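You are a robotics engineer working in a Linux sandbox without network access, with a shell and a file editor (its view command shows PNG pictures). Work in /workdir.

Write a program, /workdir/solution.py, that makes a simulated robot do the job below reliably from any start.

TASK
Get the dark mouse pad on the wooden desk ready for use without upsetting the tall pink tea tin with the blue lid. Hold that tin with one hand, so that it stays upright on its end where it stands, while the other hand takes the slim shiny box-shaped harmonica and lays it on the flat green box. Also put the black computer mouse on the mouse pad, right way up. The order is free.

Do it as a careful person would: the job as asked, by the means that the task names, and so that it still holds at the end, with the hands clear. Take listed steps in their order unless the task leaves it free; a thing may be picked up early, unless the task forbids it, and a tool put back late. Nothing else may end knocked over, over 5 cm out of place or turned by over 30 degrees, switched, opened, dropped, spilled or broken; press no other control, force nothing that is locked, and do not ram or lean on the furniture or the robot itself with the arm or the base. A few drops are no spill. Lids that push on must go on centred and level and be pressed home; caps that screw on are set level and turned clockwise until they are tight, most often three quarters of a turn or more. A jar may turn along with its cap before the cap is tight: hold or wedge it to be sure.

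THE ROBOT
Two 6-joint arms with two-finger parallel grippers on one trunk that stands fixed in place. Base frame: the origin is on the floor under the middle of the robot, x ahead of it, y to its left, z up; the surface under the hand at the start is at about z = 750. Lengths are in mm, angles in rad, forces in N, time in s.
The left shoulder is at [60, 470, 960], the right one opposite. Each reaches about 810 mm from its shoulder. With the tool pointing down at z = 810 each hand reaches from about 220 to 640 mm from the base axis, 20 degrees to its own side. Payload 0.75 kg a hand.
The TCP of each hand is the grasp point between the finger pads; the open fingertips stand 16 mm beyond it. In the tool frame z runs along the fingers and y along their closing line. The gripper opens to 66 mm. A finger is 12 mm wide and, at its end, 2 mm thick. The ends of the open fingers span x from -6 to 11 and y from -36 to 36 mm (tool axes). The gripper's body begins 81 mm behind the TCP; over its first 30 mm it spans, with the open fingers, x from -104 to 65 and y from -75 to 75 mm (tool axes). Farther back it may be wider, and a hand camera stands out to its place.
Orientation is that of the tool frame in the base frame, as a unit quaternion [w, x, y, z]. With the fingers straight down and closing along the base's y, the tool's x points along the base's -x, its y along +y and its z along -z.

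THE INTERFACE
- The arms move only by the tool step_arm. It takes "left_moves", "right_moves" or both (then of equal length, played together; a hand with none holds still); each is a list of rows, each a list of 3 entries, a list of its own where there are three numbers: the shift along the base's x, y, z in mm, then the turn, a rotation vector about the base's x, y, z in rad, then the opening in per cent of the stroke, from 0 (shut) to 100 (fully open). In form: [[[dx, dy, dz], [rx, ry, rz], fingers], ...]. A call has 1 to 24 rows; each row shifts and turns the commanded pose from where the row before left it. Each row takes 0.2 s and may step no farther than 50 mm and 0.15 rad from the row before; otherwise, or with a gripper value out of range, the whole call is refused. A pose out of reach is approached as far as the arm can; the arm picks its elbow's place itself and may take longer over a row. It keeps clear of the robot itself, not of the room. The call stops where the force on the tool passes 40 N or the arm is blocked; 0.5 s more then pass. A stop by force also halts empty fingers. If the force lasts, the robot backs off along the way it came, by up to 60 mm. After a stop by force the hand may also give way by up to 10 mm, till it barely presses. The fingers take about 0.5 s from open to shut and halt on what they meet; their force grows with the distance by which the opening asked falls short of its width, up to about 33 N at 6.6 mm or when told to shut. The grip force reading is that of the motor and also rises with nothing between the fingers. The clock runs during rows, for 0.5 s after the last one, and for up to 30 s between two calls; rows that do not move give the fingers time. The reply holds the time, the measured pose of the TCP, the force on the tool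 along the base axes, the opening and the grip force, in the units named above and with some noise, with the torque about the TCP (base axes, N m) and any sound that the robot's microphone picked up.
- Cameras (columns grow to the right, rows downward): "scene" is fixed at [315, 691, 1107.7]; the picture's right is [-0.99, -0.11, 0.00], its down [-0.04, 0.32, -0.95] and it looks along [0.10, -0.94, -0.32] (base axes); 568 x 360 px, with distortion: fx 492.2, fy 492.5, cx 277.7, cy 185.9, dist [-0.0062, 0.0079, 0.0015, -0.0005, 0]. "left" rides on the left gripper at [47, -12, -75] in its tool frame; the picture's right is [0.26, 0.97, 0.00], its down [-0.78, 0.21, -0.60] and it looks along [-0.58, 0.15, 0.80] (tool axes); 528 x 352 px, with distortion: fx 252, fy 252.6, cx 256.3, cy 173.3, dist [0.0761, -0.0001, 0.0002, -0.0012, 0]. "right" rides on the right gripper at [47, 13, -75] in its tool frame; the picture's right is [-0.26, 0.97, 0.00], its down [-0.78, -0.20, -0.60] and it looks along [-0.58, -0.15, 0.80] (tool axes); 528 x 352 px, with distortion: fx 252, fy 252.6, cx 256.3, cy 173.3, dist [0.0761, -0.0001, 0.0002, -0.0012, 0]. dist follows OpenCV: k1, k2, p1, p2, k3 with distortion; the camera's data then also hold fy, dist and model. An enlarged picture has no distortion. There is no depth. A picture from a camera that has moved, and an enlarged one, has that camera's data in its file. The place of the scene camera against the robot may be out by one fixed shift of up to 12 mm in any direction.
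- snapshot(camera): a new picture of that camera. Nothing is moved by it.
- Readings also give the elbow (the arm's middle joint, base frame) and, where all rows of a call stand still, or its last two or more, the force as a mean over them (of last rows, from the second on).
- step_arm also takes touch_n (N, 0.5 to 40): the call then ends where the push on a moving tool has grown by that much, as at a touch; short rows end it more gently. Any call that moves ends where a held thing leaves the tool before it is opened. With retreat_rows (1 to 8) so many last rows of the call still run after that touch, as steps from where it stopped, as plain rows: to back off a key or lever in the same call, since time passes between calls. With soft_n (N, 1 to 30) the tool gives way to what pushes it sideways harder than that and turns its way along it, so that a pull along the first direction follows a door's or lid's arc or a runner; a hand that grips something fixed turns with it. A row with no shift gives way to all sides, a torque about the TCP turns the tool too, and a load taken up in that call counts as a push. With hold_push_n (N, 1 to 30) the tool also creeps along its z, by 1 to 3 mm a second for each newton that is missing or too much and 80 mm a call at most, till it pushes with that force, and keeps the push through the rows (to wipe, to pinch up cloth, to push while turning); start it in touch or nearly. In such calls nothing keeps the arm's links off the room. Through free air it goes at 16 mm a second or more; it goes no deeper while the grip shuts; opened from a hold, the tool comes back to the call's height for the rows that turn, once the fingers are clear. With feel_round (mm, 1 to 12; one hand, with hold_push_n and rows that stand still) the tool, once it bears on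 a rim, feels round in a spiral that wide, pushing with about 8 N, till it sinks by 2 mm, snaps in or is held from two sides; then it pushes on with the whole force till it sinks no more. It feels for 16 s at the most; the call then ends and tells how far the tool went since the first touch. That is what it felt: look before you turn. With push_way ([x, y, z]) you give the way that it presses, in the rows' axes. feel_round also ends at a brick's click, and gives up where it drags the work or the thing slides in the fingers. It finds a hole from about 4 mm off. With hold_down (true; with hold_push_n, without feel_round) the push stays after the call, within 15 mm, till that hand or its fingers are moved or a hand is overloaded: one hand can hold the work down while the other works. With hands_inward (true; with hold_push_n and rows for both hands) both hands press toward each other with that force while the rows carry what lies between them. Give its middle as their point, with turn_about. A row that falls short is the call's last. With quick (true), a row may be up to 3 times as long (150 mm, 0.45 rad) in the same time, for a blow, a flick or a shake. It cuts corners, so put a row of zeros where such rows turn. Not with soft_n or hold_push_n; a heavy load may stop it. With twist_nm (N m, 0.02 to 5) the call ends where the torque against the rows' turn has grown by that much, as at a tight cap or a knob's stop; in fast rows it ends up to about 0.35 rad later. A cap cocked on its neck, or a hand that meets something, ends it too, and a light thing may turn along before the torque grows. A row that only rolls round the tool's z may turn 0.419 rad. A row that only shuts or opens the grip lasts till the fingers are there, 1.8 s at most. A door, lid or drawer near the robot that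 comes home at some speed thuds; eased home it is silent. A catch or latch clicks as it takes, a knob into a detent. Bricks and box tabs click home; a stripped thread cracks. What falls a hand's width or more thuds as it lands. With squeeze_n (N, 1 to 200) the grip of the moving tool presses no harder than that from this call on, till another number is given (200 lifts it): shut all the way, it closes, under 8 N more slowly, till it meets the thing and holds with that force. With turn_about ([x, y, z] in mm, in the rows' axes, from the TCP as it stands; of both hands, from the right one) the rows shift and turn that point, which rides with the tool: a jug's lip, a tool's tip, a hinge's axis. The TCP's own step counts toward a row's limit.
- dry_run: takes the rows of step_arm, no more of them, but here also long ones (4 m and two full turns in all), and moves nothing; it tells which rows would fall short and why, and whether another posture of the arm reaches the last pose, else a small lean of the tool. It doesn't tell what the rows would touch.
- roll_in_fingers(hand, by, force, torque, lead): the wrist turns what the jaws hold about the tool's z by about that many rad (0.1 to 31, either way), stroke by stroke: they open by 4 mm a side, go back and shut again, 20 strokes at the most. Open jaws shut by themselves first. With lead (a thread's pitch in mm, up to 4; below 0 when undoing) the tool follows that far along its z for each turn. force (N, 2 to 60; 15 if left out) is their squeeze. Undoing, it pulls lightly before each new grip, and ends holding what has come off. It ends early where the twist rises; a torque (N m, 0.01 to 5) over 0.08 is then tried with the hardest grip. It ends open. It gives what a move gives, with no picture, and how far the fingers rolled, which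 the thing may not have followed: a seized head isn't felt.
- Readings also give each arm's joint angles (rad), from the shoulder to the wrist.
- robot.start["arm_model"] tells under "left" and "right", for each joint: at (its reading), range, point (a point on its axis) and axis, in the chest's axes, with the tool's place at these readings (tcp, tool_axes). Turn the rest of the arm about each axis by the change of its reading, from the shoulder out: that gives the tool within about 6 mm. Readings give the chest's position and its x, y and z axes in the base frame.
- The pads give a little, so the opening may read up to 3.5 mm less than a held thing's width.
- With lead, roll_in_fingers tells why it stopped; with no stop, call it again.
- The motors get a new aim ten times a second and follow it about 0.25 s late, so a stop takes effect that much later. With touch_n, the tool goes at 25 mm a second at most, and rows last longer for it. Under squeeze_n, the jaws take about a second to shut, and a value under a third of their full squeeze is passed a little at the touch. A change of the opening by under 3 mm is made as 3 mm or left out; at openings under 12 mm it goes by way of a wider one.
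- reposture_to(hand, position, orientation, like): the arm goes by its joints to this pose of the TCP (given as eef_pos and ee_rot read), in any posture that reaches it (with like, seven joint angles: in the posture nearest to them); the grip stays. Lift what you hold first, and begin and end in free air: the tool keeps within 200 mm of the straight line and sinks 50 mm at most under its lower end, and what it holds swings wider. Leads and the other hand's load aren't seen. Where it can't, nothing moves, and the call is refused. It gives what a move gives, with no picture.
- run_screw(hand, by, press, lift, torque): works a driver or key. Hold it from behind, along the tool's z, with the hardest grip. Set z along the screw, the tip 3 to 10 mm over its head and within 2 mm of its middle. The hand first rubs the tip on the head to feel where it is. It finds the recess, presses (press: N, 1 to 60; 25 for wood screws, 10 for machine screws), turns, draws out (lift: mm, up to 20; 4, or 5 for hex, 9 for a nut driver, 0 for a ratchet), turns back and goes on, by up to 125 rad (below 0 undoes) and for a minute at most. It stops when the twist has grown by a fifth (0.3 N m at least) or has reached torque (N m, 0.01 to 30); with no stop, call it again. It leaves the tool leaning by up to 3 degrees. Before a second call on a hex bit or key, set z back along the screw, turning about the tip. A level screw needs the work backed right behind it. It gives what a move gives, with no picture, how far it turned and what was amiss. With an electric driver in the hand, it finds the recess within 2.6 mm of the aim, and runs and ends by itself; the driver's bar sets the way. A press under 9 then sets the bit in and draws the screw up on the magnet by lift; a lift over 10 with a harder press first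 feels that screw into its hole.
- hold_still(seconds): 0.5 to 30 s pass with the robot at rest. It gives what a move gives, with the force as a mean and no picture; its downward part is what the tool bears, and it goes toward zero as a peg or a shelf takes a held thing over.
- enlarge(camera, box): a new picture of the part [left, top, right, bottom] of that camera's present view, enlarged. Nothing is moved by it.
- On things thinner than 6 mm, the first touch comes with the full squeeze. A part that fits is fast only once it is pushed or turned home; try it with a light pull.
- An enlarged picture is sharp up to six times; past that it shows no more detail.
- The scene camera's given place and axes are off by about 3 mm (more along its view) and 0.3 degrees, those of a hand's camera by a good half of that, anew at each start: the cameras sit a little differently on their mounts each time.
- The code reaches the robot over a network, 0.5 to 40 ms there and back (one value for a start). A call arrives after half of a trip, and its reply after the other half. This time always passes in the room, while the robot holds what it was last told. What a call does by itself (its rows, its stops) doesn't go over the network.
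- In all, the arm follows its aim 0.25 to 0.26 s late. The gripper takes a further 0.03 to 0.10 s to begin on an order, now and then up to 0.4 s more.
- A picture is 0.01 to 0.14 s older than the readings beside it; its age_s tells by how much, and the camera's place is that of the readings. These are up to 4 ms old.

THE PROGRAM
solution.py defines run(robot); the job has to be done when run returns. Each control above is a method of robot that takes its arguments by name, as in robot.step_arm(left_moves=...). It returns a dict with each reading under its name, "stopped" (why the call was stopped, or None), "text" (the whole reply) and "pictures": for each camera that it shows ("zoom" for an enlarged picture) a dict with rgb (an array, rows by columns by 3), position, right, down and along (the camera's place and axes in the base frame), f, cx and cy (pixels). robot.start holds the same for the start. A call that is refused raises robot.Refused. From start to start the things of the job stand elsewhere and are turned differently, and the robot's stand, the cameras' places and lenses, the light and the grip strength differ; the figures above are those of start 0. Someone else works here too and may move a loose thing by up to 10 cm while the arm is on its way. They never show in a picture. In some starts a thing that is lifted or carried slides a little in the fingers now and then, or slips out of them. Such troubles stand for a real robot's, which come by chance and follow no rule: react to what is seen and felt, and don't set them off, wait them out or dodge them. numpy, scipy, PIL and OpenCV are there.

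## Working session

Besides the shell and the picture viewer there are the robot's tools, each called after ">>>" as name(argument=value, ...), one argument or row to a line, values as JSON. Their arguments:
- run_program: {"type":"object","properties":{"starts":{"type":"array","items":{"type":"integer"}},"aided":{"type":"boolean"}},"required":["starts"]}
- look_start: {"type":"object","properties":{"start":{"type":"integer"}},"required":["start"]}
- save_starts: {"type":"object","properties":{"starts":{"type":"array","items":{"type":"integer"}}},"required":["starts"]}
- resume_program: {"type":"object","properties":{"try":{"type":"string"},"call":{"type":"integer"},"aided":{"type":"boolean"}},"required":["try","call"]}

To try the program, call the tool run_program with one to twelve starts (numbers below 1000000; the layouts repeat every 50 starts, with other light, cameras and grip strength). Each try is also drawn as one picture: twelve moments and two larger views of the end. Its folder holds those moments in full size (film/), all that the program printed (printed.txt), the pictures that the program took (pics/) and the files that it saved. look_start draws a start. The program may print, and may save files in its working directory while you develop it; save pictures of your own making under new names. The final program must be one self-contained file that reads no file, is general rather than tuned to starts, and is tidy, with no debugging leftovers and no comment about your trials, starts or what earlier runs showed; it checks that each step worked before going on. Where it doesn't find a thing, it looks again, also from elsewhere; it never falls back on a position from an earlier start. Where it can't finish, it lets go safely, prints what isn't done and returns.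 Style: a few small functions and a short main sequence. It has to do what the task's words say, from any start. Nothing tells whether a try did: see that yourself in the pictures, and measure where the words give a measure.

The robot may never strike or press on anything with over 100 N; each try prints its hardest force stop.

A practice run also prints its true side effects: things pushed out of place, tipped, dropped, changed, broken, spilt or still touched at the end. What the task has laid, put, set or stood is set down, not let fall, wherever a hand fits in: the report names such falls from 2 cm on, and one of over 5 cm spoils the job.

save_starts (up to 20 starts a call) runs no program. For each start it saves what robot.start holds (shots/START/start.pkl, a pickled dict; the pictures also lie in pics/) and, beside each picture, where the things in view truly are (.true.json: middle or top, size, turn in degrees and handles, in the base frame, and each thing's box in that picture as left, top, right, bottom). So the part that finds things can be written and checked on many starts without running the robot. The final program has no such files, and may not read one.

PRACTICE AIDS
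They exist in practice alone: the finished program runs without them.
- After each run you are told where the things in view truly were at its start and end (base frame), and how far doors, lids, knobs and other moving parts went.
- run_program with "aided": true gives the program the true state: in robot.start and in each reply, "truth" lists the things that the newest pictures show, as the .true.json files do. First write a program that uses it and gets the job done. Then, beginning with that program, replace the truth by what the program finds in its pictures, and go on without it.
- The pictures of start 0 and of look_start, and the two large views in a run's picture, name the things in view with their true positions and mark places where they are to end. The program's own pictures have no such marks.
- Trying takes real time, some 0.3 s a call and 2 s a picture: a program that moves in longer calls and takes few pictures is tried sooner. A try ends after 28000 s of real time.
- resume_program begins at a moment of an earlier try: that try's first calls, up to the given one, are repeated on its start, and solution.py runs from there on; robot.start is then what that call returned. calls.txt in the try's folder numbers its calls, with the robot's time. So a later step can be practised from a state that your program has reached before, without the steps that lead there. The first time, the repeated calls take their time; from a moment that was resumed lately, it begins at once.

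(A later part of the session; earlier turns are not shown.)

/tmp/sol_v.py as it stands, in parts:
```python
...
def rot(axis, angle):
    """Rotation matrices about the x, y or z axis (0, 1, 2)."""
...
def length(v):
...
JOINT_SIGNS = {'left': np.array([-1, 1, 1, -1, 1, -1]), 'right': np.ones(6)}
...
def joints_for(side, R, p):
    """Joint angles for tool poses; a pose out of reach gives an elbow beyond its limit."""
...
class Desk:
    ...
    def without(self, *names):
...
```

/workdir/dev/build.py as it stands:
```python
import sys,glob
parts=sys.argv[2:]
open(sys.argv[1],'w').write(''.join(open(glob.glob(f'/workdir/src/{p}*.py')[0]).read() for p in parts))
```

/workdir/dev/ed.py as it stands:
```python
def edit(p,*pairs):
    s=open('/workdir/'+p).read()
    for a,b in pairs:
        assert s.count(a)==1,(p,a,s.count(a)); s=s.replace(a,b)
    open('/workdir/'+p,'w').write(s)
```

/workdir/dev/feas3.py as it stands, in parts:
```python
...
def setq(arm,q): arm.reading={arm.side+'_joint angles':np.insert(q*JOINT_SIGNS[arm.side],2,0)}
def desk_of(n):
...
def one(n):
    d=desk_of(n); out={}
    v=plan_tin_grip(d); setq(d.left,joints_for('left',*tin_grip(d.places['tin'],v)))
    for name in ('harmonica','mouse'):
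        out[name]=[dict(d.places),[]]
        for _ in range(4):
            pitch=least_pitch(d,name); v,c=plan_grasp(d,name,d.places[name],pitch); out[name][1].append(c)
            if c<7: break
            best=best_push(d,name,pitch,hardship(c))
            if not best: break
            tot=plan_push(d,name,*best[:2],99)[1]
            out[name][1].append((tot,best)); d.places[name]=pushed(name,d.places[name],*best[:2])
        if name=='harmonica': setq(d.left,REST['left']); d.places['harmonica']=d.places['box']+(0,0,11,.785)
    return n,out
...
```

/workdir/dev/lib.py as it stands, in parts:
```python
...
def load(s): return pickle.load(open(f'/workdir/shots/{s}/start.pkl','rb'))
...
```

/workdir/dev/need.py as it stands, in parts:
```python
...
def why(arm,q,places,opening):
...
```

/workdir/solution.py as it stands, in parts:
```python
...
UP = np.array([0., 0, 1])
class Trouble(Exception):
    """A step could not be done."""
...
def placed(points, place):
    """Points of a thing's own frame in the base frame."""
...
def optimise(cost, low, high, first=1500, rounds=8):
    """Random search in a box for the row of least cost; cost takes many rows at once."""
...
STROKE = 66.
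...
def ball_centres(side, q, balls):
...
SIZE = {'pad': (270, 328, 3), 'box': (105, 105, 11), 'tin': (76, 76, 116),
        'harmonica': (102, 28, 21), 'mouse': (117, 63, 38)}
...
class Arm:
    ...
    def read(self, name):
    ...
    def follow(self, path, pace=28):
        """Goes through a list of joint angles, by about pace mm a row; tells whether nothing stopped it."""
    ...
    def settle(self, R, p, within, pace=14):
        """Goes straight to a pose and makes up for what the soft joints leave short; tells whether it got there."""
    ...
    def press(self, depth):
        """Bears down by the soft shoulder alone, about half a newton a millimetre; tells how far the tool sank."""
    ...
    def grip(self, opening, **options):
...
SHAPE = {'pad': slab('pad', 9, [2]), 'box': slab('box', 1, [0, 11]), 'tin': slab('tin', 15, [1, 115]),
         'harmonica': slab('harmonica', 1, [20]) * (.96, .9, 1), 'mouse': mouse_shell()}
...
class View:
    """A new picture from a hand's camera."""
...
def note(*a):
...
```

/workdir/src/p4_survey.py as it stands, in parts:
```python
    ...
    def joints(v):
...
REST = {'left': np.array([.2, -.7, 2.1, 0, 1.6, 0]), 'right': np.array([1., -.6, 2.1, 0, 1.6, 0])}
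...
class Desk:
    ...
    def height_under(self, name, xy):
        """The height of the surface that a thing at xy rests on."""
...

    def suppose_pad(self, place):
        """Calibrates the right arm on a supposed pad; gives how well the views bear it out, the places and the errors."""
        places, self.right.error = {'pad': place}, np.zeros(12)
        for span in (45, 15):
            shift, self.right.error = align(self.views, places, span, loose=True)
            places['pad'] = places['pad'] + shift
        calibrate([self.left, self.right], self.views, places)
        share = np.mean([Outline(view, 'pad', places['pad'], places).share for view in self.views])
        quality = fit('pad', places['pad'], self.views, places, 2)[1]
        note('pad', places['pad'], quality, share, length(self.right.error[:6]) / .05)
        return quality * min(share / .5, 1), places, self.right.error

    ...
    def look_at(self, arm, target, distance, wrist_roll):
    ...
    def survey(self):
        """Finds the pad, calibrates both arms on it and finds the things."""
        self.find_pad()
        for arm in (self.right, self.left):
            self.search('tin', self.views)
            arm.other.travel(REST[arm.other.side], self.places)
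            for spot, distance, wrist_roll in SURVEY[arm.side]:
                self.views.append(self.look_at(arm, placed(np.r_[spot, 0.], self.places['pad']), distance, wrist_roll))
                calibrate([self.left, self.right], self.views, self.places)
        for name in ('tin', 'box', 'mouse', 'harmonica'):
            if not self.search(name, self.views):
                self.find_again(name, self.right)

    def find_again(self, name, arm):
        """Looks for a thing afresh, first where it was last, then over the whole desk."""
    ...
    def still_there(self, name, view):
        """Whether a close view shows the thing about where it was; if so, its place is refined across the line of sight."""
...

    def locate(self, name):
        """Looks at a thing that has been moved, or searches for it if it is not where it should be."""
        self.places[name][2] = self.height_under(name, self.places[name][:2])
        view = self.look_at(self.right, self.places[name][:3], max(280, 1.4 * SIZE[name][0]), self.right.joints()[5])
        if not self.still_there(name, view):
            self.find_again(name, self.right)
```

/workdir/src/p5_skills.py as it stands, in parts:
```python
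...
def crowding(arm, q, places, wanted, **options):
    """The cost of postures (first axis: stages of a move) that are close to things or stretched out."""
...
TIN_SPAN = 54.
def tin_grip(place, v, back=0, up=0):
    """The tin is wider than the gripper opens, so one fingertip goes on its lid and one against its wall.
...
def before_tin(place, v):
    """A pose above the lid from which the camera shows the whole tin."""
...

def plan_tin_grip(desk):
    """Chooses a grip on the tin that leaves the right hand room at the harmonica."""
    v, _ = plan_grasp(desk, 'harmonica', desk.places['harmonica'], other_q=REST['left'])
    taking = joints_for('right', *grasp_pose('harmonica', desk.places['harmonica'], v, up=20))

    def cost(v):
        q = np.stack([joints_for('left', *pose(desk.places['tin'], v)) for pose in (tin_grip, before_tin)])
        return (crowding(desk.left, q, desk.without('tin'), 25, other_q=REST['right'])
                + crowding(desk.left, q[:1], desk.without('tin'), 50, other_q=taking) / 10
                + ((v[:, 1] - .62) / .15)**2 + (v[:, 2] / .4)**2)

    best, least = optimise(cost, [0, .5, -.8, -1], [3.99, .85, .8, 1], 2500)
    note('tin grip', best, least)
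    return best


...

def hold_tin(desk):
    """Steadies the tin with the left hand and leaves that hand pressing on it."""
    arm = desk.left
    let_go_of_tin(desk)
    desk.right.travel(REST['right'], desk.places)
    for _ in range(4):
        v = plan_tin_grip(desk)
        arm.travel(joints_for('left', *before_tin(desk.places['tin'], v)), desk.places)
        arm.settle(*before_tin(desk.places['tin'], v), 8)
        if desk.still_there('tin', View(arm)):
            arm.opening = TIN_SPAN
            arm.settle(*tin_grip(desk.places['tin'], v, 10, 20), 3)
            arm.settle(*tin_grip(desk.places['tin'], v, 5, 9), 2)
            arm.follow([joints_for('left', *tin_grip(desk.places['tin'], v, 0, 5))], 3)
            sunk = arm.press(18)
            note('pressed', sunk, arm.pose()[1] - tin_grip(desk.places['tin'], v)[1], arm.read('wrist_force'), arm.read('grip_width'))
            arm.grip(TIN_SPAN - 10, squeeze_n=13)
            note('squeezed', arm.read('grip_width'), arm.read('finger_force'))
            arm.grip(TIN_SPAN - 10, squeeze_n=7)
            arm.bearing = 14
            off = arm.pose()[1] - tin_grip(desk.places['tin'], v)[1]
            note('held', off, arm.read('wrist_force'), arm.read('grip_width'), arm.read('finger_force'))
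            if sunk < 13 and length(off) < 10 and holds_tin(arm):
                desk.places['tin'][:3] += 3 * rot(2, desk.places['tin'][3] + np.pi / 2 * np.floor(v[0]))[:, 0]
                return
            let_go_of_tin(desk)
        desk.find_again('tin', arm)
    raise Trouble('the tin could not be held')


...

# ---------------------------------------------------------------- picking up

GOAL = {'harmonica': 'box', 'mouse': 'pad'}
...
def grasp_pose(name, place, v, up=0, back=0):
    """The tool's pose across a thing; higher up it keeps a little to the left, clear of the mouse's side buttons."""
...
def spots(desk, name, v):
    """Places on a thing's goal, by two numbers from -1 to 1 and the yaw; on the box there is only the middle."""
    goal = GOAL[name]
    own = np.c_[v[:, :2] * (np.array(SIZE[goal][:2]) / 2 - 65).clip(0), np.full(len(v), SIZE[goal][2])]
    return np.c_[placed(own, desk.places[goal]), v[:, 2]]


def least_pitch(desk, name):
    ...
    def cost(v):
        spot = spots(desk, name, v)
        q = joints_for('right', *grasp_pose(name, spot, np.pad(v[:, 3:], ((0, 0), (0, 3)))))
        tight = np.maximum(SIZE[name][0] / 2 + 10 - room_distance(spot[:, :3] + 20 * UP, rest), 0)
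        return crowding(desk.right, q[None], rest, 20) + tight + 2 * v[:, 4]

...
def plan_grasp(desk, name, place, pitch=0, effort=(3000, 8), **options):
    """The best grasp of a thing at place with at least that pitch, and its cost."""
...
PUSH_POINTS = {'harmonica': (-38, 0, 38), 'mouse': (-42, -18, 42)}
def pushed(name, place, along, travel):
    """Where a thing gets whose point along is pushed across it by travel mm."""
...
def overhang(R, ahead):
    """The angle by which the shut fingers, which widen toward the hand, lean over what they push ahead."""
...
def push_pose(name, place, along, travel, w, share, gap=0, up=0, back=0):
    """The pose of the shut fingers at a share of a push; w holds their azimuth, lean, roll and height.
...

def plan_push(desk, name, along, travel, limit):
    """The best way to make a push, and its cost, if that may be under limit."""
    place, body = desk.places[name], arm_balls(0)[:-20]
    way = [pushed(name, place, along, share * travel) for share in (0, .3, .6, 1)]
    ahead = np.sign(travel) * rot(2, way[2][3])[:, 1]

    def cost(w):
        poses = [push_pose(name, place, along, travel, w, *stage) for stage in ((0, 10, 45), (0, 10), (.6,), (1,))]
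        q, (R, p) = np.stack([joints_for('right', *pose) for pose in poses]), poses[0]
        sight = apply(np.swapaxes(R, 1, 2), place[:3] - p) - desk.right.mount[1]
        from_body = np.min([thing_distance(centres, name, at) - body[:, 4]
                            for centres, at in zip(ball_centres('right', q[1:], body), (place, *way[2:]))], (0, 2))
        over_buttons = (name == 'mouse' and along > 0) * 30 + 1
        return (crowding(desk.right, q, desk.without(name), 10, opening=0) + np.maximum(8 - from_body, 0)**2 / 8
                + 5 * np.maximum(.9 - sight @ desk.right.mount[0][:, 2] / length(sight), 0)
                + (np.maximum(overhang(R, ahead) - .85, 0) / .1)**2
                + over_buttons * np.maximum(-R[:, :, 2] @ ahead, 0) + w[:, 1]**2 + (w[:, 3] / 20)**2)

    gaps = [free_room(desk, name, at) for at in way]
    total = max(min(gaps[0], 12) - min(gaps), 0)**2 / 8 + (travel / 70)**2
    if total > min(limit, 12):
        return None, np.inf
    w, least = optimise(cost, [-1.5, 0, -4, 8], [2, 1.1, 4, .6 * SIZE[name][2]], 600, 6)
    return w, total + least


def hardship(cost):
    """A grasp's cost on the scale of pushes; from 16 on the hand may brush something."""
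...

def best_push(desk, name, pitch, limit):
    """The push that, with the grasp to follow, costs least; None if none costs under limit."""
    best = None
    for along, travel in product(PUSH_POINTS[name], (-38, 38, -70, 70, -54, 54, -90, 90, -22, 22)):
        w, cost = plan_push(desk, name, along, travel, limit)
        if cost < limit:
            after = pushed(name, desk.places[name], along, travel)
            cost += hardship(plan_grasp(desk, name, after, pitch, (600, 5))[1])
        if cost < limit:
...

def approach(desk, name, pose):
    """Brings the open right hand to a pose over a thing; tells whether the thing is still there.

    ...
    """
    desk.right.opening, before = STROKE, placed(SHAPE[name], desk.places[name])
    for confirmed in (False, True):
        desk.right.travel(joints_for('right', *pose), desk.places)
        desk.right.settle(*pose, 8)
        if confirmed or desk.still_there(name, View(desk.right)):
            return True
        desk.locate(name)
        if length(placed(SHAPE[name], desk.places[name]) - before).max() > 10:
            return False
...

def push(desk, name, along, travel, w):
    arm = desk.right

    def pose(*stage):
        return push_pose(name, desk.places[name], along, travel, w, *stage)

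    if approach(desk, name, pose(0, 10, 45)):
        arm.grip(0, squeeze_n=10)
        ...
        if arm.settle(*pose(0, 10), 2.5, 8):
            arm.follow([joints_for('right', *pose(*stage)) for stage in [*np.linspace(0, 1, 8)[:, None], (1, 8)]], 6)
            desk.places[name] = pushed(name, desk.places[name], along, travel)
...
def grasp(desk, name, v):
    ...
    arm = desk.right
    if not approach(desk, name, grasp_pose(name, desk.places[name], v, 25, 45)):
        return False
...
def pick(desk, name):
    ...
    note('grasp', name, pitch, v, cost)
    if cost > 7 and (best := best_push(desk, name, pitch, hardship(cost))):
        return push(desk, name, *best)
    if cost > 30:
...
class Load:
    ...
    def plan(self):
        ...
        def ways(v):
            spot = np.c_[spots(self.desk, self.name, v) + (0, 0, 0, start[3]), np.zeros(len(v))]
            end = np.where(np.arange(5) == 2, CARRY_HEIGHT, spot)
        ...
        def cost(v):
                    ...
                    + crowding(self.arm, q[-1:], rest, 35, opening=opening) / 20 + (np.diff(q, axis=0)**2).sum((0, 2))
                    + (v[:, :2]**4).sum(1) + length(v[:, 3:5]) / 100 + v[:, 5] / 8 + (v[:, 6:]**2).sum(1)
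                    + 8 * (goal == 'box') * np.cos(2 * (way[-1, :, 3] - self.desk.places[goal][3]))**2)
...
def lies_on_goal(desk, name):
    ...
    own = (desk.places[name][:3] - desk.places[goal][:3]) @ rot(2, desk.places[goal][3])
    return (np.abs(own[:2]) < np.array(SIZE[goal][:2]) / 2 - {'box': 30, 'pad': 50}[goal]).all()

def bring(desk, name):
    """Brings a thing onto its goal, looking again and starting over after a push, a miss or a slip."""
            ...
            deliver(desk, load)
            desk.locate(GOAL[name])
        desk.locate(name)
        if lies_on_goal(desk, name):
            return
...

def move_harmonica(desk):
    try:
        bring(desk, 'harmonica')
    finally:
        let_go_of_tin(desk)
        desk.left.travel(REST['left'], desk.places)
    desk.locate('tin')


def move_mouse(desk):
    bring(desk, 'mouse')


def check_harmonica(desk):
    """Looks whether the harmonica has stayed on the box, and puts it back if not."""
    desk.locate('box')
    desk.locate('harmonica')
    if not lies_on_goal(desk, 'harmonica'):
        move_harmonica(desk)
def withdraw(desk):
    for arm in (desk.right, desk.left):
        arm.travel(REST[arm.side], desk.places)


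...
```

```bash
cd /workdir/dev; export OMP_NUM_THREADS=1 OPENBLAS_NUM_THREADS=1; cat > /tmp/s2.py <<'E'
import pickle,glob,numpy as np,sys
sys.path.insert(0,'/workdir/src'); from p1_geometry import *
np.set_printoptions(precision=2,suppress=True,linewidth=200)
ok=[]
for f in sorted(glob.glob('/workdir/runs/02[2-9]*/steps.pkl')):
    for s in pickle.load(open(f,'rb')) or []:
        r=s['r']; h=s['side']; q=np.delete(r[h+'_joint angles'],2)*JOINT_SIGNS[h]; q0=joints_for(h,*s['before'])
        if r['stopped'] and 'left the tool' not in r['stopped']: print(f.split('/')[3],h,'from',q0[[1,2,4]],'at',q[[1,2,4]],'F',np.array(r[h+'_wrist_force']),'rows',s['n'],'mm/row %.0f'%(length(s['shift'])/s['n']),r['stopped'][11:18])
        elif length(s['shift'])>3: ok.append(np.r_[q,length(np.array(r[h+'_wrist_force']))])
ok=np.array(ok)
for lo,hi in((.5,.65),(.65,.7),(.7,.75),(.75,.8),(.8,.9),(.9,1.1),(1.1,3)):
    m=(ok[:,2]>lo)&(ok[:,2]<=hi); print('q3',lo,m.sum(),np.percentile(ok[m,6],[50,90,100]) if m.any() else '')
for lo,hi in((0,.25),(.25,.35),(.35,.5),(.5,.7)):
    m=(ok[:,4]>lo)&(ok[:,4]<=hi); print('q5',lo,m.sum(),np.percentile(ok[m,6],[50,90,100]) if m.any() else '')
E
python /tmp/s2.py; python ld.py 029_start27 w | tail -12; grep -n "stopped" ../runs/029_start27/calls.txt | head -3
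```

```text
022_start11 right from [1.01 1.21 0.88] at [1.01 1.21 0.87] F [-6.2 -3.8  2.9] rows 9 mm/row 2 row 9 (
022_start11 right from [1.02 1.19 0.85] at [1.03 1.16 0.85] F [-3.8 -3.3  2.4] rows 9 mm/row 2 row 9 (
022_start11 right from [1.01 1.23 0.88] at [1.01 1.21 0.89] F [-7.  -4.5  1.6] rows 9 mm/row 2 row 9 (
022_start20 right from [0.96 1.32 0.21] at [1.13 0.95 0.25] F [-2.1 -1.9  1.2] rows 398 mm/row 0 row 11 
022_start27 right from [1.04 0.98 0.22] at [1.05 0.97 0.23] F [ 0.9 -2.2  3.3] rows 10 mm/row 2 row 8 (
022_start27 right from [0.98 0.98 0.31] at [0.98 0.98 0.31] F [1.8 0.8 1.8] rows 5 mm/row 3 row 4 (
022_start27 right from [1.06 0.93 0.28] at [1.06 0.93 0.28] F [-13.  -14.7   3.7] rows 11 mm/row 1 row 11 
022_start27 right from [1.   0.93 0.35] at [1.   0.93 0.41] F [7.2 8.2 0.1] rows 14 mm/row 13 row 3 (
022_start27 right from [1.05 0.92 0.32] at [1.06 0.91 0.33] F [-8.1 -9.7  2.7] rows 11 mm/row 2 row 10 
022_start29 right from [1.07 0.67 0.75] at [1.08 0.65 0.77] F [-1.  -2.   1.2] rows 15 mm/row 1 row 3 (
022_start29 right from [1.06 0.69 0.72] at [1.08 0.65 0.75] F [-4.1 -4.7  1.8] rows 31 mm/row 1 row 7 (
022_start29 right from [1.08 0.65 0.75] at [1.08 0.65 0.73] F [-0.2  0.3  1.8] rows 45 mm/row 2 row 19 
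022_start29 right from [1.05 0.62 0.9 ] at [1.02 0.77 0.7 ] F [-5.2 -4.8  2. ] rows 17 mm/row 3 row 17 
022_start29 right from [1.02 0.77 0.7 ] at [1.04 0.74 0.7 ] F [-1.1 -3.1  2.4] rows 14 mm/row 4 row 12 
022_start29 right from [1.04 0.74 0.7 ] at [1.06 0.7  0.71] F [-13.2 -12.8   0.8] rows 26 mm/row 3 row 22 
022_start29 right from [0.88 1.12 0.49] at [1.1  0.72 0.65] F [11.9 11.2 -0.8] rows 25 mm/row 3 row 24 
022_start29 right from [1.1  0.72 0.65] at [1.11 0.71 0.65] F [ 0.7  0.6 -0.3] rows 12 mm/row 3 row 9 (
022_start29 right from [1.16 0.66 0.64] at [1.17 0.65 0.65] F [-7.7 -7.  -0.7] rows 14 mm/row 2 row 6 (
022_start29 right from [1.13 0.63 0.73] at [1.13 0.64 0.73] F [ 0.7  0.3 -0.8] rows 7 mm/row 2 row 4 (
022_start29 right from [1.13 0.64 0.73] at [1.11 0.65 0.77] F [-1.6 -2.   1.3] rows 18 mm/row 10 row 4 (
022_start29 right from [1.11 0.65 0.77] at [1.09 0.66 0.81] F [-6.6 -6.5  3.3] rows 17 mm/row 10 row 4 (
024_start20 right from [0.71 0.71 1.75] at [0.91 0.45 2.19] F [6.9 5.1 2.6] rows 74 mm/row 3 row 23 
024_start27 right from [0.76 1.63 1.2 ] at [0.78 1.62 1.22] F [-1.7  2.8  1. ] rows 10 mm/row 3 row 10 
025_start29 right from [1.11 0.58 0.93] at [1.09 0.6  0.89] F [-19.6 -23.1  -0.7] rows 12 mm/row 2 row 8 (
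025_start29 right from [1.1  0.62 0.82] at [1.11 0.59 0.84] F [14.4 15.   3.3] rows 12 mm/row 2 row 5 (
025_start29 right from [1.18 0.6  0.79] at [1.18 0.62 0.77] F [-18.5 -18.   -0.2] rows 6 mm/row 1 row 5 (
025_start29 right from [1.08 0.78 0.43] at [1.09 0.75 0.46] F [19.4 17.7  2.5] rows 8 mm/row 4 row 3 (
025_start29 right from [1.09 0.78 0.4 ] at [1.11 0.71 0.48] F [-15.  -14.8   0.7] rows 19 mm/row 2 row 16 
025_start29 right from [1.11 0.71 0.48] at [1.11 0.75 0.39] F [-14.3 -12.1   1.1] rows 25 mm/row 3 row 24 
025_start29 right from [1.06 0.71 0.5 ] at [1.04 0.72 0.48] F [-16.3 -15.7  -1.7] rows 6 mm/row 2 row 4 (
025_start29 right from [0.88 1.22 0.25] at [1.08 0.83 0.45] F [17.2 13.5 -0.2] rows 31 mm/row 2 row 4 (
025_start29 right from [1.08 0.83 0.45] at [1.09 0.83 0.43] F [2.8 0.2 1.5] rows 18 mm/row 2 row 10 
025_start29 right from [1.09 0.83 0.43] at [1.09 0.82 0.43] F [-0.5 -4.2  1.2] rows 26 mm/row 2 row 9 (
025_start29 right from [1.09 0.83 0.43] at [1.09 0.83 0.47] F [14.7 12.2 -0.9] rows 8 mm/row 8 row 7 (
025_start29 right from [0.89 1.23 0.21] at [1.   0.98 0.36] F [14.2 13.4 -1.2] rows 25 mm/row 2 row 18 
025_start29 right from [1.   0.98 0.36] at [1.05 0.91 0.38] F [15.3 11.6  0.4] rows 27 mm/row 2 row 16 
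025_start29 right from [1.05 0.91 0.38] at [1.05 0.9  0.37] F [-2.2 -6.   1.2] rows 33 mm/row 1 row 10 
025_start29 right from [1.05 0.9  0.37] at [1.05 0.89 0.48] F [-3.2 -3.6 -0.8] rows 8 mm/row 8 row 8 (
025_start29 right from [0.88 1.22 0.23] at [0.97 1.03 0.33] F [15.1 11.8 -2. ] rows 24 mm/row 2 row 13 
025_start29 right from [0.97 1.03 0.33] at [1.04 0.91 0.38] F [-0.8 -1.1  0.3] rows 29 mm/row 2 row 17 
025_start29 right from [1.04 0.91 0.38] at [1.05 0.9  0.39] F [-6.4 -7.   0.3] rows 36 mm/row 1 row 9 (
026_start35 left from [-0.72  2.08  1.62] at [0.46 0.98 1.55] F [15.9 -2.1  7.6] rows 31 mm/row 13 row 5 (
026_start35 left from [0.46 0.98 1.55] at [0.47 0.96 1.56] F [21.2 -1.8  9.4] rows 5 mm/row 11 row 3 (
026_start35 left from [0.48 0.96 1.56] at [0.48 0.95 1.55] F [17.6 -0.8  7.7] rows 5 mm/row 10 row 4 (
026_start35 left from [0.49 0.95 1.55] at [0.5  0.93 1.57] F [-9.6  1.4  6.5] rows 5 mm/row 9 row 3 (
029_start27 right from [1.19 0.81 0.21] at [1.16 0.82 0.26] F [ 4.5  5.5 -0.3] rows 13 mm/row 6 row 13 
029_start27 right from [1.16 0.82 0.26] at [1.02 1.1  0.19] F [-3.3 -9.1  3.6] rows 64 mm/row 3 row 23 
029_start29 right from [1.05 0.68 0.83] at [1.05 0.69 0.82] F [-14.  -16.6  -1. ] rows 6 mm/row 7 row 5 (
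029_start29 right from [1.06 0.7  0.75] at [1.09 0.64 0.76] F [-11.  -12.2   0.1] rows 10 mm/row 4 row 10 
029_start29 right from [1.08 0.66 0.73] at [1.13 0.56 0.83] F [-12.6 -13.1   1.3] rows 28 mm/row 2 row 14 
029_start29 right from [1.13 0.56 0.83] at [1.09 0.65 0.72] F [-12.4 -13.4  -0.4] rows 29 mm/row 2 row 3 (
029_start29 right from [1.08 0.54 0.86] at [1.06 0.55 0.85] F [-21.  -20.4  -3. ] rows 6 mm/row 2 row 4 (
q3 0.5 30 [16.73 35.14 37.87]
q3 0.65 45 [14.31 32.44 36.08]
q3 0.7 107 [16.97 32.32 35.98]
q3 0.75 246 [17.29 31.69 35.57]
q3 0.8 833 [21.51 30.2  36.05]
q3 0.9 513 [17.92 27.88 38.34]
q3 1.1 1526 [13.06 22.39 34.92]
q5 0 53 [19.17 26.46 38.34]
q5 0.25 77 [12.02 27.97 36.57]
q5 0.35 169 [16.34 28.53 34.39]
q5 0.5 337 [14.87 27.21 35.96]
== 029_start27
311 wir cmd [0. 0. 0.] tcp [ 498. -131.  769.] thing [ 517. -126.  769.] tilt 0 in tool [-16.   1.  12.] zaxis [ 0.6   0.12 -0.79]
320 wir cmd [ 8.  7. 65.] tcp [ 497. -129.  801.] thing [ 517. -126.  780.] tilt 11 in tool [-3. -1. 29.] zaxis [ 0.61  0.12 -0.78]
322 wir cmd [ 17. -28.  27.] tcp [ 507. -159.  824.] thing [ 529. -158.  802.] tilt 15 in tool [-3. -0. 31.] zaxis [ 0.63  0.   -0.78]
331 wir cmd [ 49. 133. -45.] tcp [562. -21. 796.] thing [579. -10. 776.] tilt 4 in tool [-3.  2. 28.] zaxis [ 0.54  0.31 -0.79]
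333 wir cmd [ 0.  8. -7.] tcp [566. -14. 792.] thing [583.  -3. 773.] tilt 3 in tool [-3.  1. 28.] zaxis [ 0.55  0.33 -0.76]
336 wir cmd [ -6.  -6. -29.] tcp [567. -12. 792.] thing [583.  -2. 773.] tilt 2 in tool [-3.  0. 27.] zaxis [ 0.56  0.34 -0.76]
337 wir cmd [ 5.  5. 25.] tcp [566. -13. 791.] thing [583.  -2. 773.] tilt 2 in tool [-3.  1. 27.] zaxis [ 0.56  0.33 -0.76]
```

```bash
cd /workdir; cp -r src old/src_029; export OMP_NUM_THREADS=1 OPENBLAS_NUM_THREADS=1; cat > /tmp/p29.py <<'E'
import sys; sys.path.insert(0,'/workdir/dev')
from feas3 import *
from need import why
import inspect
src=inspect.getsource(S.plan_push).replace('- .85, 0)','- 1.25, 0)'); exec(src,S.__dict__)
for n in map(int,sys.argv[1:]):
    d=desk_of(n); v=plan_tin_grip(d); setq(d.left,joints_for('left',*tin_grip(d.places['tin'],v))); name='harmonica'
    for along,travel in product(PUSH_POINTS[name],(-38,38,-70,70,-54,54)):
        w,c=S.plan_push(d,name,along,travel,99)
        if c<40:
            after=pushed(name,d.places[name],along,travel); v,g=plan_grasp(d,name,after,0,(1000,6))
            poses=[push_pose(name,d.places[name],along,travel,w,*st) for st in((0,10,45),(0,10),(.6,),(1,))]; q=np.stack([joints_for('right',*p) for p in poses])
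            ahead=np.sign(travel)*rot(2,after[3])[:,1]
            print(n,along,travel,'push %.1f'%c,w,'over %.2f'%overhang(poses[0][0],ahead),why(d.right,q,d.without(name),0),'-> %.0f %.0f %.0f grasp %.1f'%(*after[:2],np.degrees(after[3]),g),v)
E
cd dev; python /tmp/p29.py 29 27
```

```text
29 -38 -38 push 2.0 [ 0.59  0.85 -0.1  12.19] over -0.25 tin 9 room 10 q3 0.79 -> 559 73 154 grasp 87.1 [  0.21   0.82  -0.45   0.7  -28.83]
29 -38 -54 push 26.3 [ 0.59  1.05 -1.76 12.39] over -0.59 tin 1 mou -1 room 15 desk -1 q3 0.89 -> 561 81 167 grasp 73.9 [-0.7   0.69 -0.45  0.7   8.22]
29 0 -38 push 28.5 [ 0.97  1.09 -0.1  12.56] over -0.51 tin -3 room -5 desk -4 q3 0.95 -> 579 81 124 grasp 276.8 [  1.    -0.85  -0.45  -0.7  -29.49]
27 0 38 push 33.3 [ 0.91  0.88 -1.17 12.08] over -0.40 tin -1 mou -3 room -6 q3 0.76 -> 563 94 -4 grasp 127.5 [  0.87  -0.69   0.39   0.7  -28.84]
```

```bash
cd /workdir/dev; export OMP_NUM_THREADS=1 OPENBLAS_NUM_THREADS=1; sed -i 's/travel,99)/travel,9999)/; s/if c<40:/if c<4000 and travel*SG[n]>0:/; s/^import inspect/import inspect; SG={29:1,27:-1}/' /tmp/p29.py; python /tmp/p29.py 29 27; cat > /tmp/m29.py <<'E'
import sys; sys.path.insert(0,'/workdir/dev')
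from feas3 import *
d=desk_of(29); v=plan_tin_grip(d); setq(d.left,joints_for('left',*tin_grip(d.places['tin'],v)))
for xy in((547,60),(535,50),(520,45),(520,20),(547,90),(520,90)):
    print(xy,' '.join('%d:%.0f'%(y,plan_grasp(d,'harmonica',np.r_[xy,753,np.radians(y)],0,(1000,6))[1]) for y in range(0,180,15)))
E
python /tmp/m29.py
```

```text
29 -38 38 push 145.1 [ 0.68  1.07  0.44 12.6 ] over 1.22 tin -3 room -1 desk 7 q3 0.74 -> 530 54 94 grasp 6.1 [  0.93  -0.66  -0.35  -0.31 -35.64]
29 -38 70 push 144.6 [ 0.72  1.03 -1.05 12.6 ] over 1.32 tin -21 room -7 desk -2 q3 0.73 -> 514 57 68 grasp 19.7 [  0.65  -0.68  -0.18   0.26 -36.34]
29 -38 54 push 147.1 [ 0.67  1.09  0.23 12.54] over 1.28 tin -14 room 0 desk 6 q3 0.75 -> 522 55 81 grasp 7.9 [  0.6   -0.63  -0.23  -0.06 -40.  ]
29 0 38 push 257.1 [ 0.78  1.08  3.87 12.6 ] over 1.45 tin -26 room 12 desk -26 q3 0.69 -> 515 39 124 grasp 5.5 [ -0.2   -0.22  -0.41  -0.42 -32.37]
29 0 70 push 261.4 [ 0.79  1.07  3.99 12.57] over 1.46 tin -32 box 4 room 11 desk -25 q3 0.68 -> 489 21 124 grasp 4.7 [  0.28  -0.32  -0.4   -0.33 -31.28]
29 0 54 push 256.6 [ 0.78  1.08  3.92 12.6 ] over 1.45 tin -34 room 11 desk -26 q3 0.69 -> 502 30 124 grasp 5.2 [ -0.57  -0.24  -0.33  -0.46 -31.99]
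29 38 38 push 526.8 [ 0.83  1.1   4.   12.6 ] over 1.46 tin -40 desk -30 arm 12 q3 0.57 -> 535 47 154 grasp 8.8 [  0.23   0.5   -0.4    0.56 -16.22]
29 38 70 push 532.7 [ 0.81  1.1  -2.29 12.6 ] over 1.45 tin -42 box 12 desk -30 arm 8 q3 0.57 -> 532 31 180 grasp 2.3 [ -0.2    0.64  -0.15   0.37 -21.5 ]
29 38 54 push 526.8 [ 0.83  1.1   4.   12.6 ] over 1.46 tin -47 desk -30 arm 12 q3 0.57 -> 533 39 167 grasp 3.3 [ -0.16   0.65  -0.16   0.61 -22.58]
27 -38 -38 push 128.5 [ 1.22  1.   -2.76 11.55] over 1.50 tin -21 mou 14 room -11 desk 8 arm -12 q3 0.75 -> 563 39 26 grasp 11.7 [  0.16  -0.44   0.44  -0.37 -34.67]
27 -38 -70 push 120.4 [ 1.18  0.94  0.56 12.45] over 1.10 tin -20 mou -12 room -20 arm -14 q3 0.67 -> 573 26 52 grasp 6.4 [  0.36  -0.64   0.35  -0.7  -22.75]
27 -38 -54 push 112.6 [ 1.22  0.91 -2.68 12.6 ] over 1.32 tin -19 mou -2 room -14 arm -14 q3 0.68 -> 568 32 39 grasp 8.3 [  0.13  -0.55   0.39  -0.52 -24.33]
27 0 -38 push 263.0 [ 0.87  1.07 -2.24 12.59] over 1.43 tin -23 mou 6 room 1 desk -25 arm -16 q3 0.68 -> 557 18 -4 grasp 4.9 [ 0.99 -0.73  0.09  0.44 27.13]
27 0 -70 push 256.9 [ 0.9   1.01  1.15 12.5 ] over 1.13 tin -24 mou -0 room -3 desk 14 arm -14 q3 0.61 -> 555 -14 -4 grasp 1.2 [ 0.77 -0.58  0.14  0.21  6.7 ]
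27 0 -54 push 263.0 [ 0.87  1.08  4.   12.59] over 1.45 tin -20 mou -6 room -1 desk -26 arm -16 q3 0.69 -> 556 2 -4 grasp 2.4 [ 0.01 -0.66  0.15  0.33 14.9 ]
27 38 -38 push 3192.0 [ 0.84  1.1  -2.35 12.6 ] over 1.48 tin 7 mou 8 room -10 desk -30 arm 12 q3 0.15 -> 554 39 -34 grasp 35.2 [-0.65 -0.51  0.45  0.62 22.72]
27 38 -70 push 3192.9 [ 0.84  1.1  -2.35 12.6 ] over 1.46 tin -3 mou -10 room -11 desk -30 arm 12 q3 0.15 -> 543 28 -60 grasp 14.3 [-0.27  0.53  0.45 -0.7  23.1 ]
27 38 -54 push 3193.4 [ 0.84  1.1  -2.43 12.6 ] over 1.51 tin 4 mou -4 room -11 desk -30 arm 13 q3 0.15 -> 549 33 -47 grasp 24.8 [-0.49 -0.44  0.45  0.65 28.75]
(547, 60) 0:3 15:6 30:3 45:4 60:6 75:7 90:8 105:13 120:20 135:30 150:20 165:9
(535, 50) 0:3 15:3 30:5 45:6 60:7 75:6 90:5 105:5 120:12 135:18 150:10 165:4
(520, 45) 0:4 15:5 30:7 45:10 60:12 75:7 90:5 105:5 120:8 135:9 150:9 165:5
(520, 20) 0:2 15:3 30:3 45:4 60:2 75:2 90:2 105:3 120:4 135:5 150:4 165:3
(547, 90) 0:26 15:19 30:25 45:19 60:13 75:17 90:28 105:31 120:38 135:256 150:244 165:107
(520, 90) 0:24 15:33 30:37 45:46 60:26 75:45 90:31 105:24 120:34 135:42 150:103 165:78
```

```bash
cd /workdir; cat src/w5_drag.py; grep -l "drag" runs/*/solution.py | head; for f in $(grep -l "def drag\|'drag" runs/*/solution.py | head -3); do d=$(dirname $f); echo $d; cat $d/notes.txt $d/printed.txt 2>/dev/null | tail -14 | cut -c1-170; done
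```

```text
def run(robot):
    desk = Desk(robot); desk.survey(); arm = desk.right
    desk.left.travel(REST['left'], desk.places)
    def T():
        m = [t for t in arm.reading['truth'] if t['name'] == {'mouse': 'wireless mouse'}.get(name, name)]
        return np.array([*m[0]['centre'], m[0]['yaw'], m[0]['tilt']]) if m else np.zeros(5)
    def B(): return ' '.join('%s=%.1f' % (t['name'].replace('mouse', '').replace('button', '').strip(), t['now']) for t in arm.reading['truth'] if abs(t.get('now', 0)) > .05)
    def D(a, b): d = a - b; d[3] = (d[3] + 180) % 360 - 180; return d.round()
    for name, along, across, depth, shift, twist in TRIALS:
        place = desk.places[name]; shift = np.r_[shift, 0.]; top = SHAPE[name][np.abs(SHAPE[name][:, 0] - along) < 9 + 50 * (name != 'mouse'), 2].max()
        def pose(w, share=0, up=0, back=0):
            R = rot(2, share * twist) @ aimed(*w.T)
            return in_view(R, placed(np.array([along, across, top + 3 + up]), place) + share * shift - R @ FINGERTIP, back)
        def cost(w):
            poses = [pose(w, *s) for s in ((0, 15, 45), (0, 15), (0,), (.5,), (1,))]; R, p = poses[0]
            sight = apply(np.swapaxes(R, 1, 2), place[:3] - p) - desk.right.mount[1]
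            return (crowding(arm, np.stack([joints_for('right', *x) for x in poses]), desk.without(name), 14, opening=0) + w[:, 1]**2
                    + 20 * np.maximum(.93 - sight @ desk.right.mount[0][:, 2] / length(sight), 0))
        w, c = optimise(cost, [-1.5, 0, -4], [2, 1.1, 4])
        if c > 12: note('SKIP', name, c); continue
        if not approach(desk, name, pose(w, 0, 15, 45)):
            desk.find_again(name, arm); continue
        place = desk.places[name]; t0 = T()
        arm.grip(0, squeeze_n=10)
        arm.settle(*pose(w, 0, 18), 3); arm.settle(*pose(w, 0, 6), 2.5, 6)
        sunk = arm.press(6 + depth); t1, f1, (R, p) = T(), arm.read('wrist_force'), arm.pose()
        path = [joints_for('right', rot(2, s * twist) @ R, p + R @ FINGERTIP + s * shift - rot(2, s * twist) @ R @ FINGERTIP) for s in np.linspace(0, 1, 8)[1:]]
        q = densely(np.vstack([arm.joints(), *path]), .002) - arm.error[:6]; q[:, 1] += arm.lead
        RR, pp = tool_pose('right', q[np.linspace(0, len(q) - 1, 12).astype(int)])
        arm.step([(pp[k + 1] - pp[k], turn_between(RR[k], RR[k + 1])) for k in range(11)] + [STILL] * 2)
        t2, b2, f2 = T(), B(), arm.read('wrist_force'); R2, p2 = arm.pose()
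        back_off(arm, 0); arm.grip(STROKE); arm.settle(*in_view(*arm.pose(), 30), 8); View(arm)
        note('TRY', name[:3], along, across, depth, shift[:2], twist, 'lean %.2f c %.0f' % (w[1], c), 'sunk %.0f' % sunk, 'Fz', f1[2], D(t1, t0), '| tip', (p2 + R2 @ FINGERTIP - p - R @ FINGERTIP).round(), D(t2, t1), b2, 'F', f2, '|', D(T(), t2))
        d = D(T(), t0); desk.places[name] = desk.places[name] + (d[0], d[1], 0, np.radians(d[3]))
        if T()[4] > 20: note('TIPPED'); return
TRIALS = [('mouse', -22, 0, 8, (-45, -10), 0), ('mouse', -22, 0, 14, (-35, 0), 0), ('mouse', -22, 0, 14, (50, 0), 0), ('mouse', -22, 0, 20, (-45, 0), 0), ('mouse', -22, 0, 14, (0, 0), -.5),
          ('mouse', -38, 0, 14, (20, 0), 0), ('harmonica', 0, 0, 12, (-30, -20), 0), ('harmonica', 0, 0, 20, (-20, -20), 0), ('harmonica', 0, 0, 14, (0, 0), .5), ('harmonica', 35, 0, 14, (-20, -20), 0)]
```

```bash
cd /workdir; grep -l "TRY" runs/*/notes.txt runs/*/printed.txt | head -20; grep -h "TRY har" runs/*/notes.txt runs/*/printed.txt | sed -E 's/  */ /g' | cut -c1-230 | head -20
```

```text
runs/017_start3/notes.txt
runs/018_start10/notes.txt
runs/018_start3/notes.txt
runs/020_start3/notes.txt
runs/020_start4/notes.txt
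runs/023_start20/notes.txt
[19] TRY har 0.30 0 8 p -0.5 off [-1. 1. -1.] close 32.1 [ 1. -5. 0. 0. 0.] | turn 23 28.4 [-5. 8. 4. 20. 13.] | hard 27.8 [-1. 2. 0. 0. 1.] | lift 11 27.8 [ 5. -4. 11. 0. -1.] 
[21] TRY har -0.30 0 8 p -0.7 off [ 1. 1. -0.] close 32.1 [ 1. -2. 0. 0. 0.] | turn -22 9.7 [-14. -35. 0. -22. 0.] | hard 0.0 [0. 0. 0. 0. 0.] | lift 10 0.0 [0. 0. 0. 0. 0.] 
[23] TRY har 0.45 0 8 p -0.5 off [ 1. -0. -1.] close 32.7 [ 1. -4. 1. -1. 4.] | turn 23 28.9 [ 6. 40. 3. 22. 14.] | hard 27.8 [-1. 2. 1. 1. 2.] | lift 3 27.8 [ 3. -5. 2. -1. -1.] 
[25] TRY har -0.45 0 8 p -0.8 off [-1. -0. 0.] close 31.3 [ 3. -4. 3. -1. 13.] | turn -21 27.8 [-14. -31. 60. -17. 14.] | hard 27.3 [0. 0. 1. 0. 0.] | lift 47 27.3 [ 4. 7. 47. 0. -3.] 
[29] TRY har -0.60 0 8 p 0.4 off [-0. -1. -3.] close 31.0 [0. 0. 0. 0. 0.] | turn 23 0.0 [ 2. 12. 0. -3. 0.] | hard 0.0 [0. 0. 0. 0. 0.] | lift 14 0.0 [0. 0. 0. 0. 0.] 
[23] TRY har 0 0 12 [-30. -20.] 0 lean 0.63 c 0 sunk 0 Fz 11.00 [1. 1. 0. 0. 0.] | tip [-32. -25. -21.] [-16. -13. 4. -2. 90.] F [17.5 16.1 2.3] | [0. 0. 0. 0. 0.]
```

```bash
cd /workdir; cat > /tmp/e3.py <<'E'
import sys; sys.path.insert(0,'/workdir/dev')
from ed import edit
edit('src/p4_survey.py',
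('''    def locate(self, name):
        """Looks at a thing that has been moved, or searches for it if it is not where it should be."""
        self.places[name][2] = self.height_under(name, self.places[name][:2])
        view = self.look_at(self.right, self.places[name][:3], max(280, 1.4 * SIZE[name][0]), self.right.joints()[5])
        if not self.still_there(name, view):
            self.find_again(name, self.right)
''','''    def locate(self, name, arm):
        """Looks at a thing that has been moved, or searches for it if it is not where it should be."""
        self.places[name][2] = self.height_under(name, self.places[name][:2])
        view = self.look_at(arm, self.places[name][:3], max(280, 1.4 * SIZE[name][0]), arm.joints()[5])
        if not self.still_there(name, view):
            self.find_again(name, arm)
'''),
("    def suppose_pad(", '''    def rest(self, arm):
        arm.travel(REST[arm.side], self.places)

    def suppose_pad('''),
("            arm.other.travel(REST[arm.other.side], self.places)\n","            self.rest(arm.other)\n"))
s=open('src/p5_skills.py').read()
a=s.index('def plan_tin_grip'); b=s.index('# ---------------------------------------------------------------- picking up')
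s=s[:a]+'''def plan_tin_grip(desk, arm, work):
    """Chooses a grip on the tin that leaves the other arm room for the pose in which it is to work."""
    working = joints_for(arm.other.side, *work)

    def cost(v):
        q = np.stack([joints_for(arm.side, *pose(desk.places['tin'], v)) for pose in (tin_grip, before_tin)])
        return (crowding(arm, q, desk.without('tin'), 25) + ((v[:, 1] - .62) / .15)**2 + (v[:, 2] / .4)**2
                + crowding(arm, q[:1], desk.without('tin'), 50, other_q=working) / 10)

    best, least = optimise(cost, [0, .5, -.8, -1], [3.99, .85, .8, 1], 2500)
    note('tin grip', best, least)
    return best


def holds_tin(arm):
    return arm.bearing and arm.read('grip_width') > TIN_SPAN - 9 and arm.read('finger_force') > 2


def hold_tin(desk, arm, work):
    """Steadies the tin with one hand and leaves that hand pressing on it."""
    let_go_of_tin(arm)
    desk.rest(arm.other)
    for _ in range(4):
        v, arm.opening = plan_tin_grip(desk, arm, work), STROKE
        arm.travel(joints_for(arm.side, *before_tin(desk.places['tin'], v)), desk.places)
        arm.settle(*before_tin(desk.places['tin'], v), 8)
        if desk.still_there('tin', View(arm)):
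            tin, arm.opening = desk.places['tin'], TIN_SPAN
            arm.settle(*tin_grip(tin, v, 10, 20), 3)
            arm.settle(*tin_grip(tin, v, 5, 9), 2)
            arm.follow([joints_for(arm.side, *tin_grip(tin, v, 0, 5))], 3)
            sunk, arm.bearing = arm.press(18), 14
            note('pressed', sunk, arm.pose()[1] - tin_grip(tin, v)[1], arm.read('wrist_force'), arm.read('grip_width'))
            for squeeze in (13, 7):
                arm.grip(TIN_SPAN - 10, squeeze_n=squeeze)
            note('held', arm.pose()[1] - tin_grip(tin, v)[1], arm.read('wrist_force'), arm.read('grip_width'), arm.read('finger_force'))
            if sunk < 13 and length(arm.pose()[1] - tin_grip(tin, v)[1]) < 10 and holds_tin(arm):
                tin[:3] += 3 * rot(2, tin[3] + np.pi / 2 * np.floor(v[0]))[:, 0]  # it gives way to the squeeze
                return
            let_go_of_tin(arm)
        desk.find_again('tin', arm)
    raise Trouble('the tin could not be held')


def let_go_of_tin(arm):
    if arm.bearing:
        note('tin after', arm.pose()[1], arm.read('wrist_force'), arm.read('grip_width'), arm.read('finger_force'))
        arm.bearing = 0
        arm.grip(STROKE)
        R, p = arm.pose()
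        arm.settle(R, p + 25 * UP - 12 * R[:, 2], 6)
        arm.settle(R, p + 50 * UP - 30 * R[:, 2], 8)


'''+s[b:]
open('src/p5_skills.py','w').write(s)
edit('src/p5_skills.py',
("def plan_push(desk, name, along, travel, limit):","def plan_push(desk, arm, name, along, travel, limit):"),
("np.stack([joints_for('right', *pose) for pose in poses]), poses[0]","np.stack([joints_for(arm.side, *pose) for pose in poses]), poses[0]"),
("- p) - desk.right.mount[1]","- p) - arm.mount[1]"),
("zip(ball_centres('right', q[1:], body)","zip(ball_centres(arm.side, q[1:], body)"),
("crowding(desk.right, q, desk.without(name), 10, opening=0)","crowding(arm, q, desk.without(name), 10, opening=0)"),
("sight @ desk.right.mount[0][:, 2]","sight @ arm.mount[0][:, 2]"),
("[-1.5, 0, -4, 8], [2, 1.1, 4,","[-2, 0, -4, 8], [2, 1.1, 4,"),
("def best_push(desk, name, pitch, limit):\n    \"\"\"The push that, with the grasp to follow,","def best_push(desk, arm, name, pitch, limit):\n    \"\"\"The push that, with the right hand's grasp to follow,"),
("plan_push(desk, name, along, travel, limit)\n        if","plan_push(desk, arm, name, along, travel, limit)\n        if"),
('''def approach(desk, name, pose):
    """Brings the open right hand''','''def approach(desk, arm, name, pose):
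    """Brings the open hand'''),
("    desk.right.opening, before = STROKE","    arm.opening, before = STROKE"),
('''        desk.right.travel(joints_for('right', *pose), desk.places)
        desk.right.settle(*pose, 8)
        if confirmed or desk.still_there(name, View(desk.right)):
            return True
        desk.locate(name)
''','''        arm.travel(joints_for(arm.side, *pose), desk.places)
        arm.settle(*pose, 8)
        if confirmed or desk.still_there(name, View(arm)):
            return True
        desk.locate(name, arm)
'''),
('''def push(desk, name, along, travel, w):
    arm = desk.right

''','''def push(desk, arm, name, along, travel, w):
'''),
("approach(desk, name, pose(0, 10, 45))","approach(desk, arm, name, pose(0, 10, 45))"),
("arm.follow([joints_for('right', *pose(*stage))","arm.follow([joints_for(arm.side, *pose(*stage))"),
("approach(desk, name, grasp_pose(","approach(desk, arm, name, grasp_pose("),
("best_push(desk, name, pitch, hardship(cost))):\n        return push(desk, name, *best)","best_push(desk, desk.right, name, pitch, hardship(cost))):\n        return push(desk, desk.right, name, *best)"),
('''            hold_tin(desk)
''','''            v, _ = plan_grasp(desk, name, desk.places[name], other_q=REST['left'])
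            hold_tin(desk, desk.left, grasp_pose(name, desk.places[name], v, 20))
'''),
('''            desk.locate(GOAL[name])
        desk.locate(name)
''','''            desk.locate(GOAL[name], desk.right)
        desk.locate(name, desk.right)
'''),
('''def move_harmonica(desk):
    try:
        bring(desk, 'harmonica')
    finally:
        let_go_of_tin(desk)
        desk.left.travel(REST['left'], desk.places)
    desk.locate('tin')
''','''def turn_harmonica(desk):
    """Only the right hand reaches the box. If it cannot well take the harmonica, it holds the tin while the left turns that."""
    for _ in range(3):
        cost = plan_grasp(desk, 'harmonica', desk.places['harmonica'], other_q=REST['left'])[1]
        note('awkward', cost)
        best = cost > 12 and best_push(desk, desk.left, 'harmonica', 0, hardship(cost))
        if not best:
            return
        if not holds_tin(desk.right):
            hold_tin(desk, desk.right, push_pose('harmonica', desk.places['harmonica'], *best, 1))
            continue
        push(desk, desk.left, 'harmonica', *best)
        desk.locate('harmonica', desk.left)


def move_harmonica(desk):
    for step, holder in ((turn_harmonica, desk.right), (lambda desk: bring(desk, 'harmonica'), desk.left)):
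        try:
            step(desk)
        finally:
            let_go_of_tin(holder)
    desk.rest(desk.left)
    desk.locate('tin', desk.right)
'''),
("    desk.locate('box')\n    desk.locate('harmonica')\n","    for name in ('box', 'harmonica'):\n        desk.locate(name, desk.right)\n"),
("        arm.travel(REST[arm.side], desk.places)\n","        desk.rest(arm)\n"),
("def move_mouse(desk):\n","def move_mouse(desk):\n    desk.rest(desk.left)\n"),
# spots
('''    """Places on a thing's goal, by two numbers from -1 to 1 and the yaw; on the box there is only the middle."""
    goal = GOAL[name]
    own = np.c_[v[:, :2] * (np.array(SIZE[goal][:2]) / 2 - 65).clip(0), np.full(len(v), SIZE[goal][2])]
    return np.c_[placed(own, desk.places[goal]), v[:, 2]]
''','''    """Places well within a thing's goal, by two numbers from -1 to 1 and the yaw; on the box there is only the middle."""
    goal = GOAL[name]
    extent = np.abs(SHAPE[name] @ rot(2, desk.places[goal][3] - v[:, 2])).max(1)[:, :2]
    own = v[:, :2] * (np.array(SIZE[goal][:2]) / 2 - extent - 12) * (goal == 'pad')
    return np.c_[placed(np.c_[own, np.full(len(v), SIZE[goal][2])], desk.places[goal]), v[:, 2]]
'''),
("spots(self.desk, self.name, v) + (0, 0, 0, start[3]), np.zeros","spots(self.desk, self.name, v[:, :3] + (0, 0, start[3])), np.zeros"),
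("+ (v[:, :2]**4).sum(1)","+ 2.5 * (v[:, :2]**4).sum(1)"),
("{'box': 30, 'pad': 50}","{'box': 30, 'pad': 34}"),
("return crowding(desk.right, q[None], rest, 20) + tight + 2 * v[:, 4]","return crowding(desk.right, q[None], rest, 20) + tight + 2 * v[:, 4] + (v[:, :2]**4).sum(1)"),
)
edit('dev/feas3.py',("    v=plan_tin_grip(d); setq","""    c=plan_grasp(d,'harmonica',d.places['harmonica'])[1]
    if c>12:
        b=best_push(d,d.left,'harmonica',0,hardship(c)); print(n,'awkward',c,b)
        if b:
            S.note=print; v=plan_tin_grip(d,d.right,push_pose('harmonica',d.places['harmonica'],*b,1)); setq(d.right,joints_for('right',*tin_grip(d.places['tin'],v)))
            b=best_push(d,d.left,'harmonica',0,hardship(c)); S.note=lambda *a:None
            if b: d.places['harmonica']=pushed('harmonica',d.places['harmonica'],*b[:2])
            setq(d.right,REST['right'])
    v=plan_grasp(d,'harmonica',d.places['harmonica'])[0]
    v=plan_tin_grip(d,d.left,grasp_pose('harmonica',d.places['harmonica'],v,20)); setq"""),
("best_push(d,name,pitch","best_push(d,d.right,name,pitch"),("plan_push(d,name,","plan_push(d,d.right,name,"))
E
python /tmp/e3.py; python dev/build.py solution.py p1 p2 p3 p4 p5 x0; cd dev; export OMP_NUM_THREADS=1 OPENBLAS_NUM_THREADS=1; python feas3.py 29 27
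```

```text
27 awkward 21.840987563427394 (0, -22, array([-0.76,  0.65,  1.28, 12.17]))
tin grip [ 1.69  0.71 -0.27  0.87] 4.376985187490563
shove (0, -22, array([-0.75,  0.66,  1.28, 11.9 ])) 10.933026897814486
29 awkward 19.816301078873114 (38, 54, array([-1.25,  0.44,  4.  , 12.6 ]))
tin grip [ 0.52  0.5  -0.8   0.77] 52.56795554032276
shove (38, 54, array([-1.42,  0.55, -3.53, 11.22])) 4.260922073599841
29 mou 9 (2: -42 38 lean 0.64 h 15) 1
27 har 9
```

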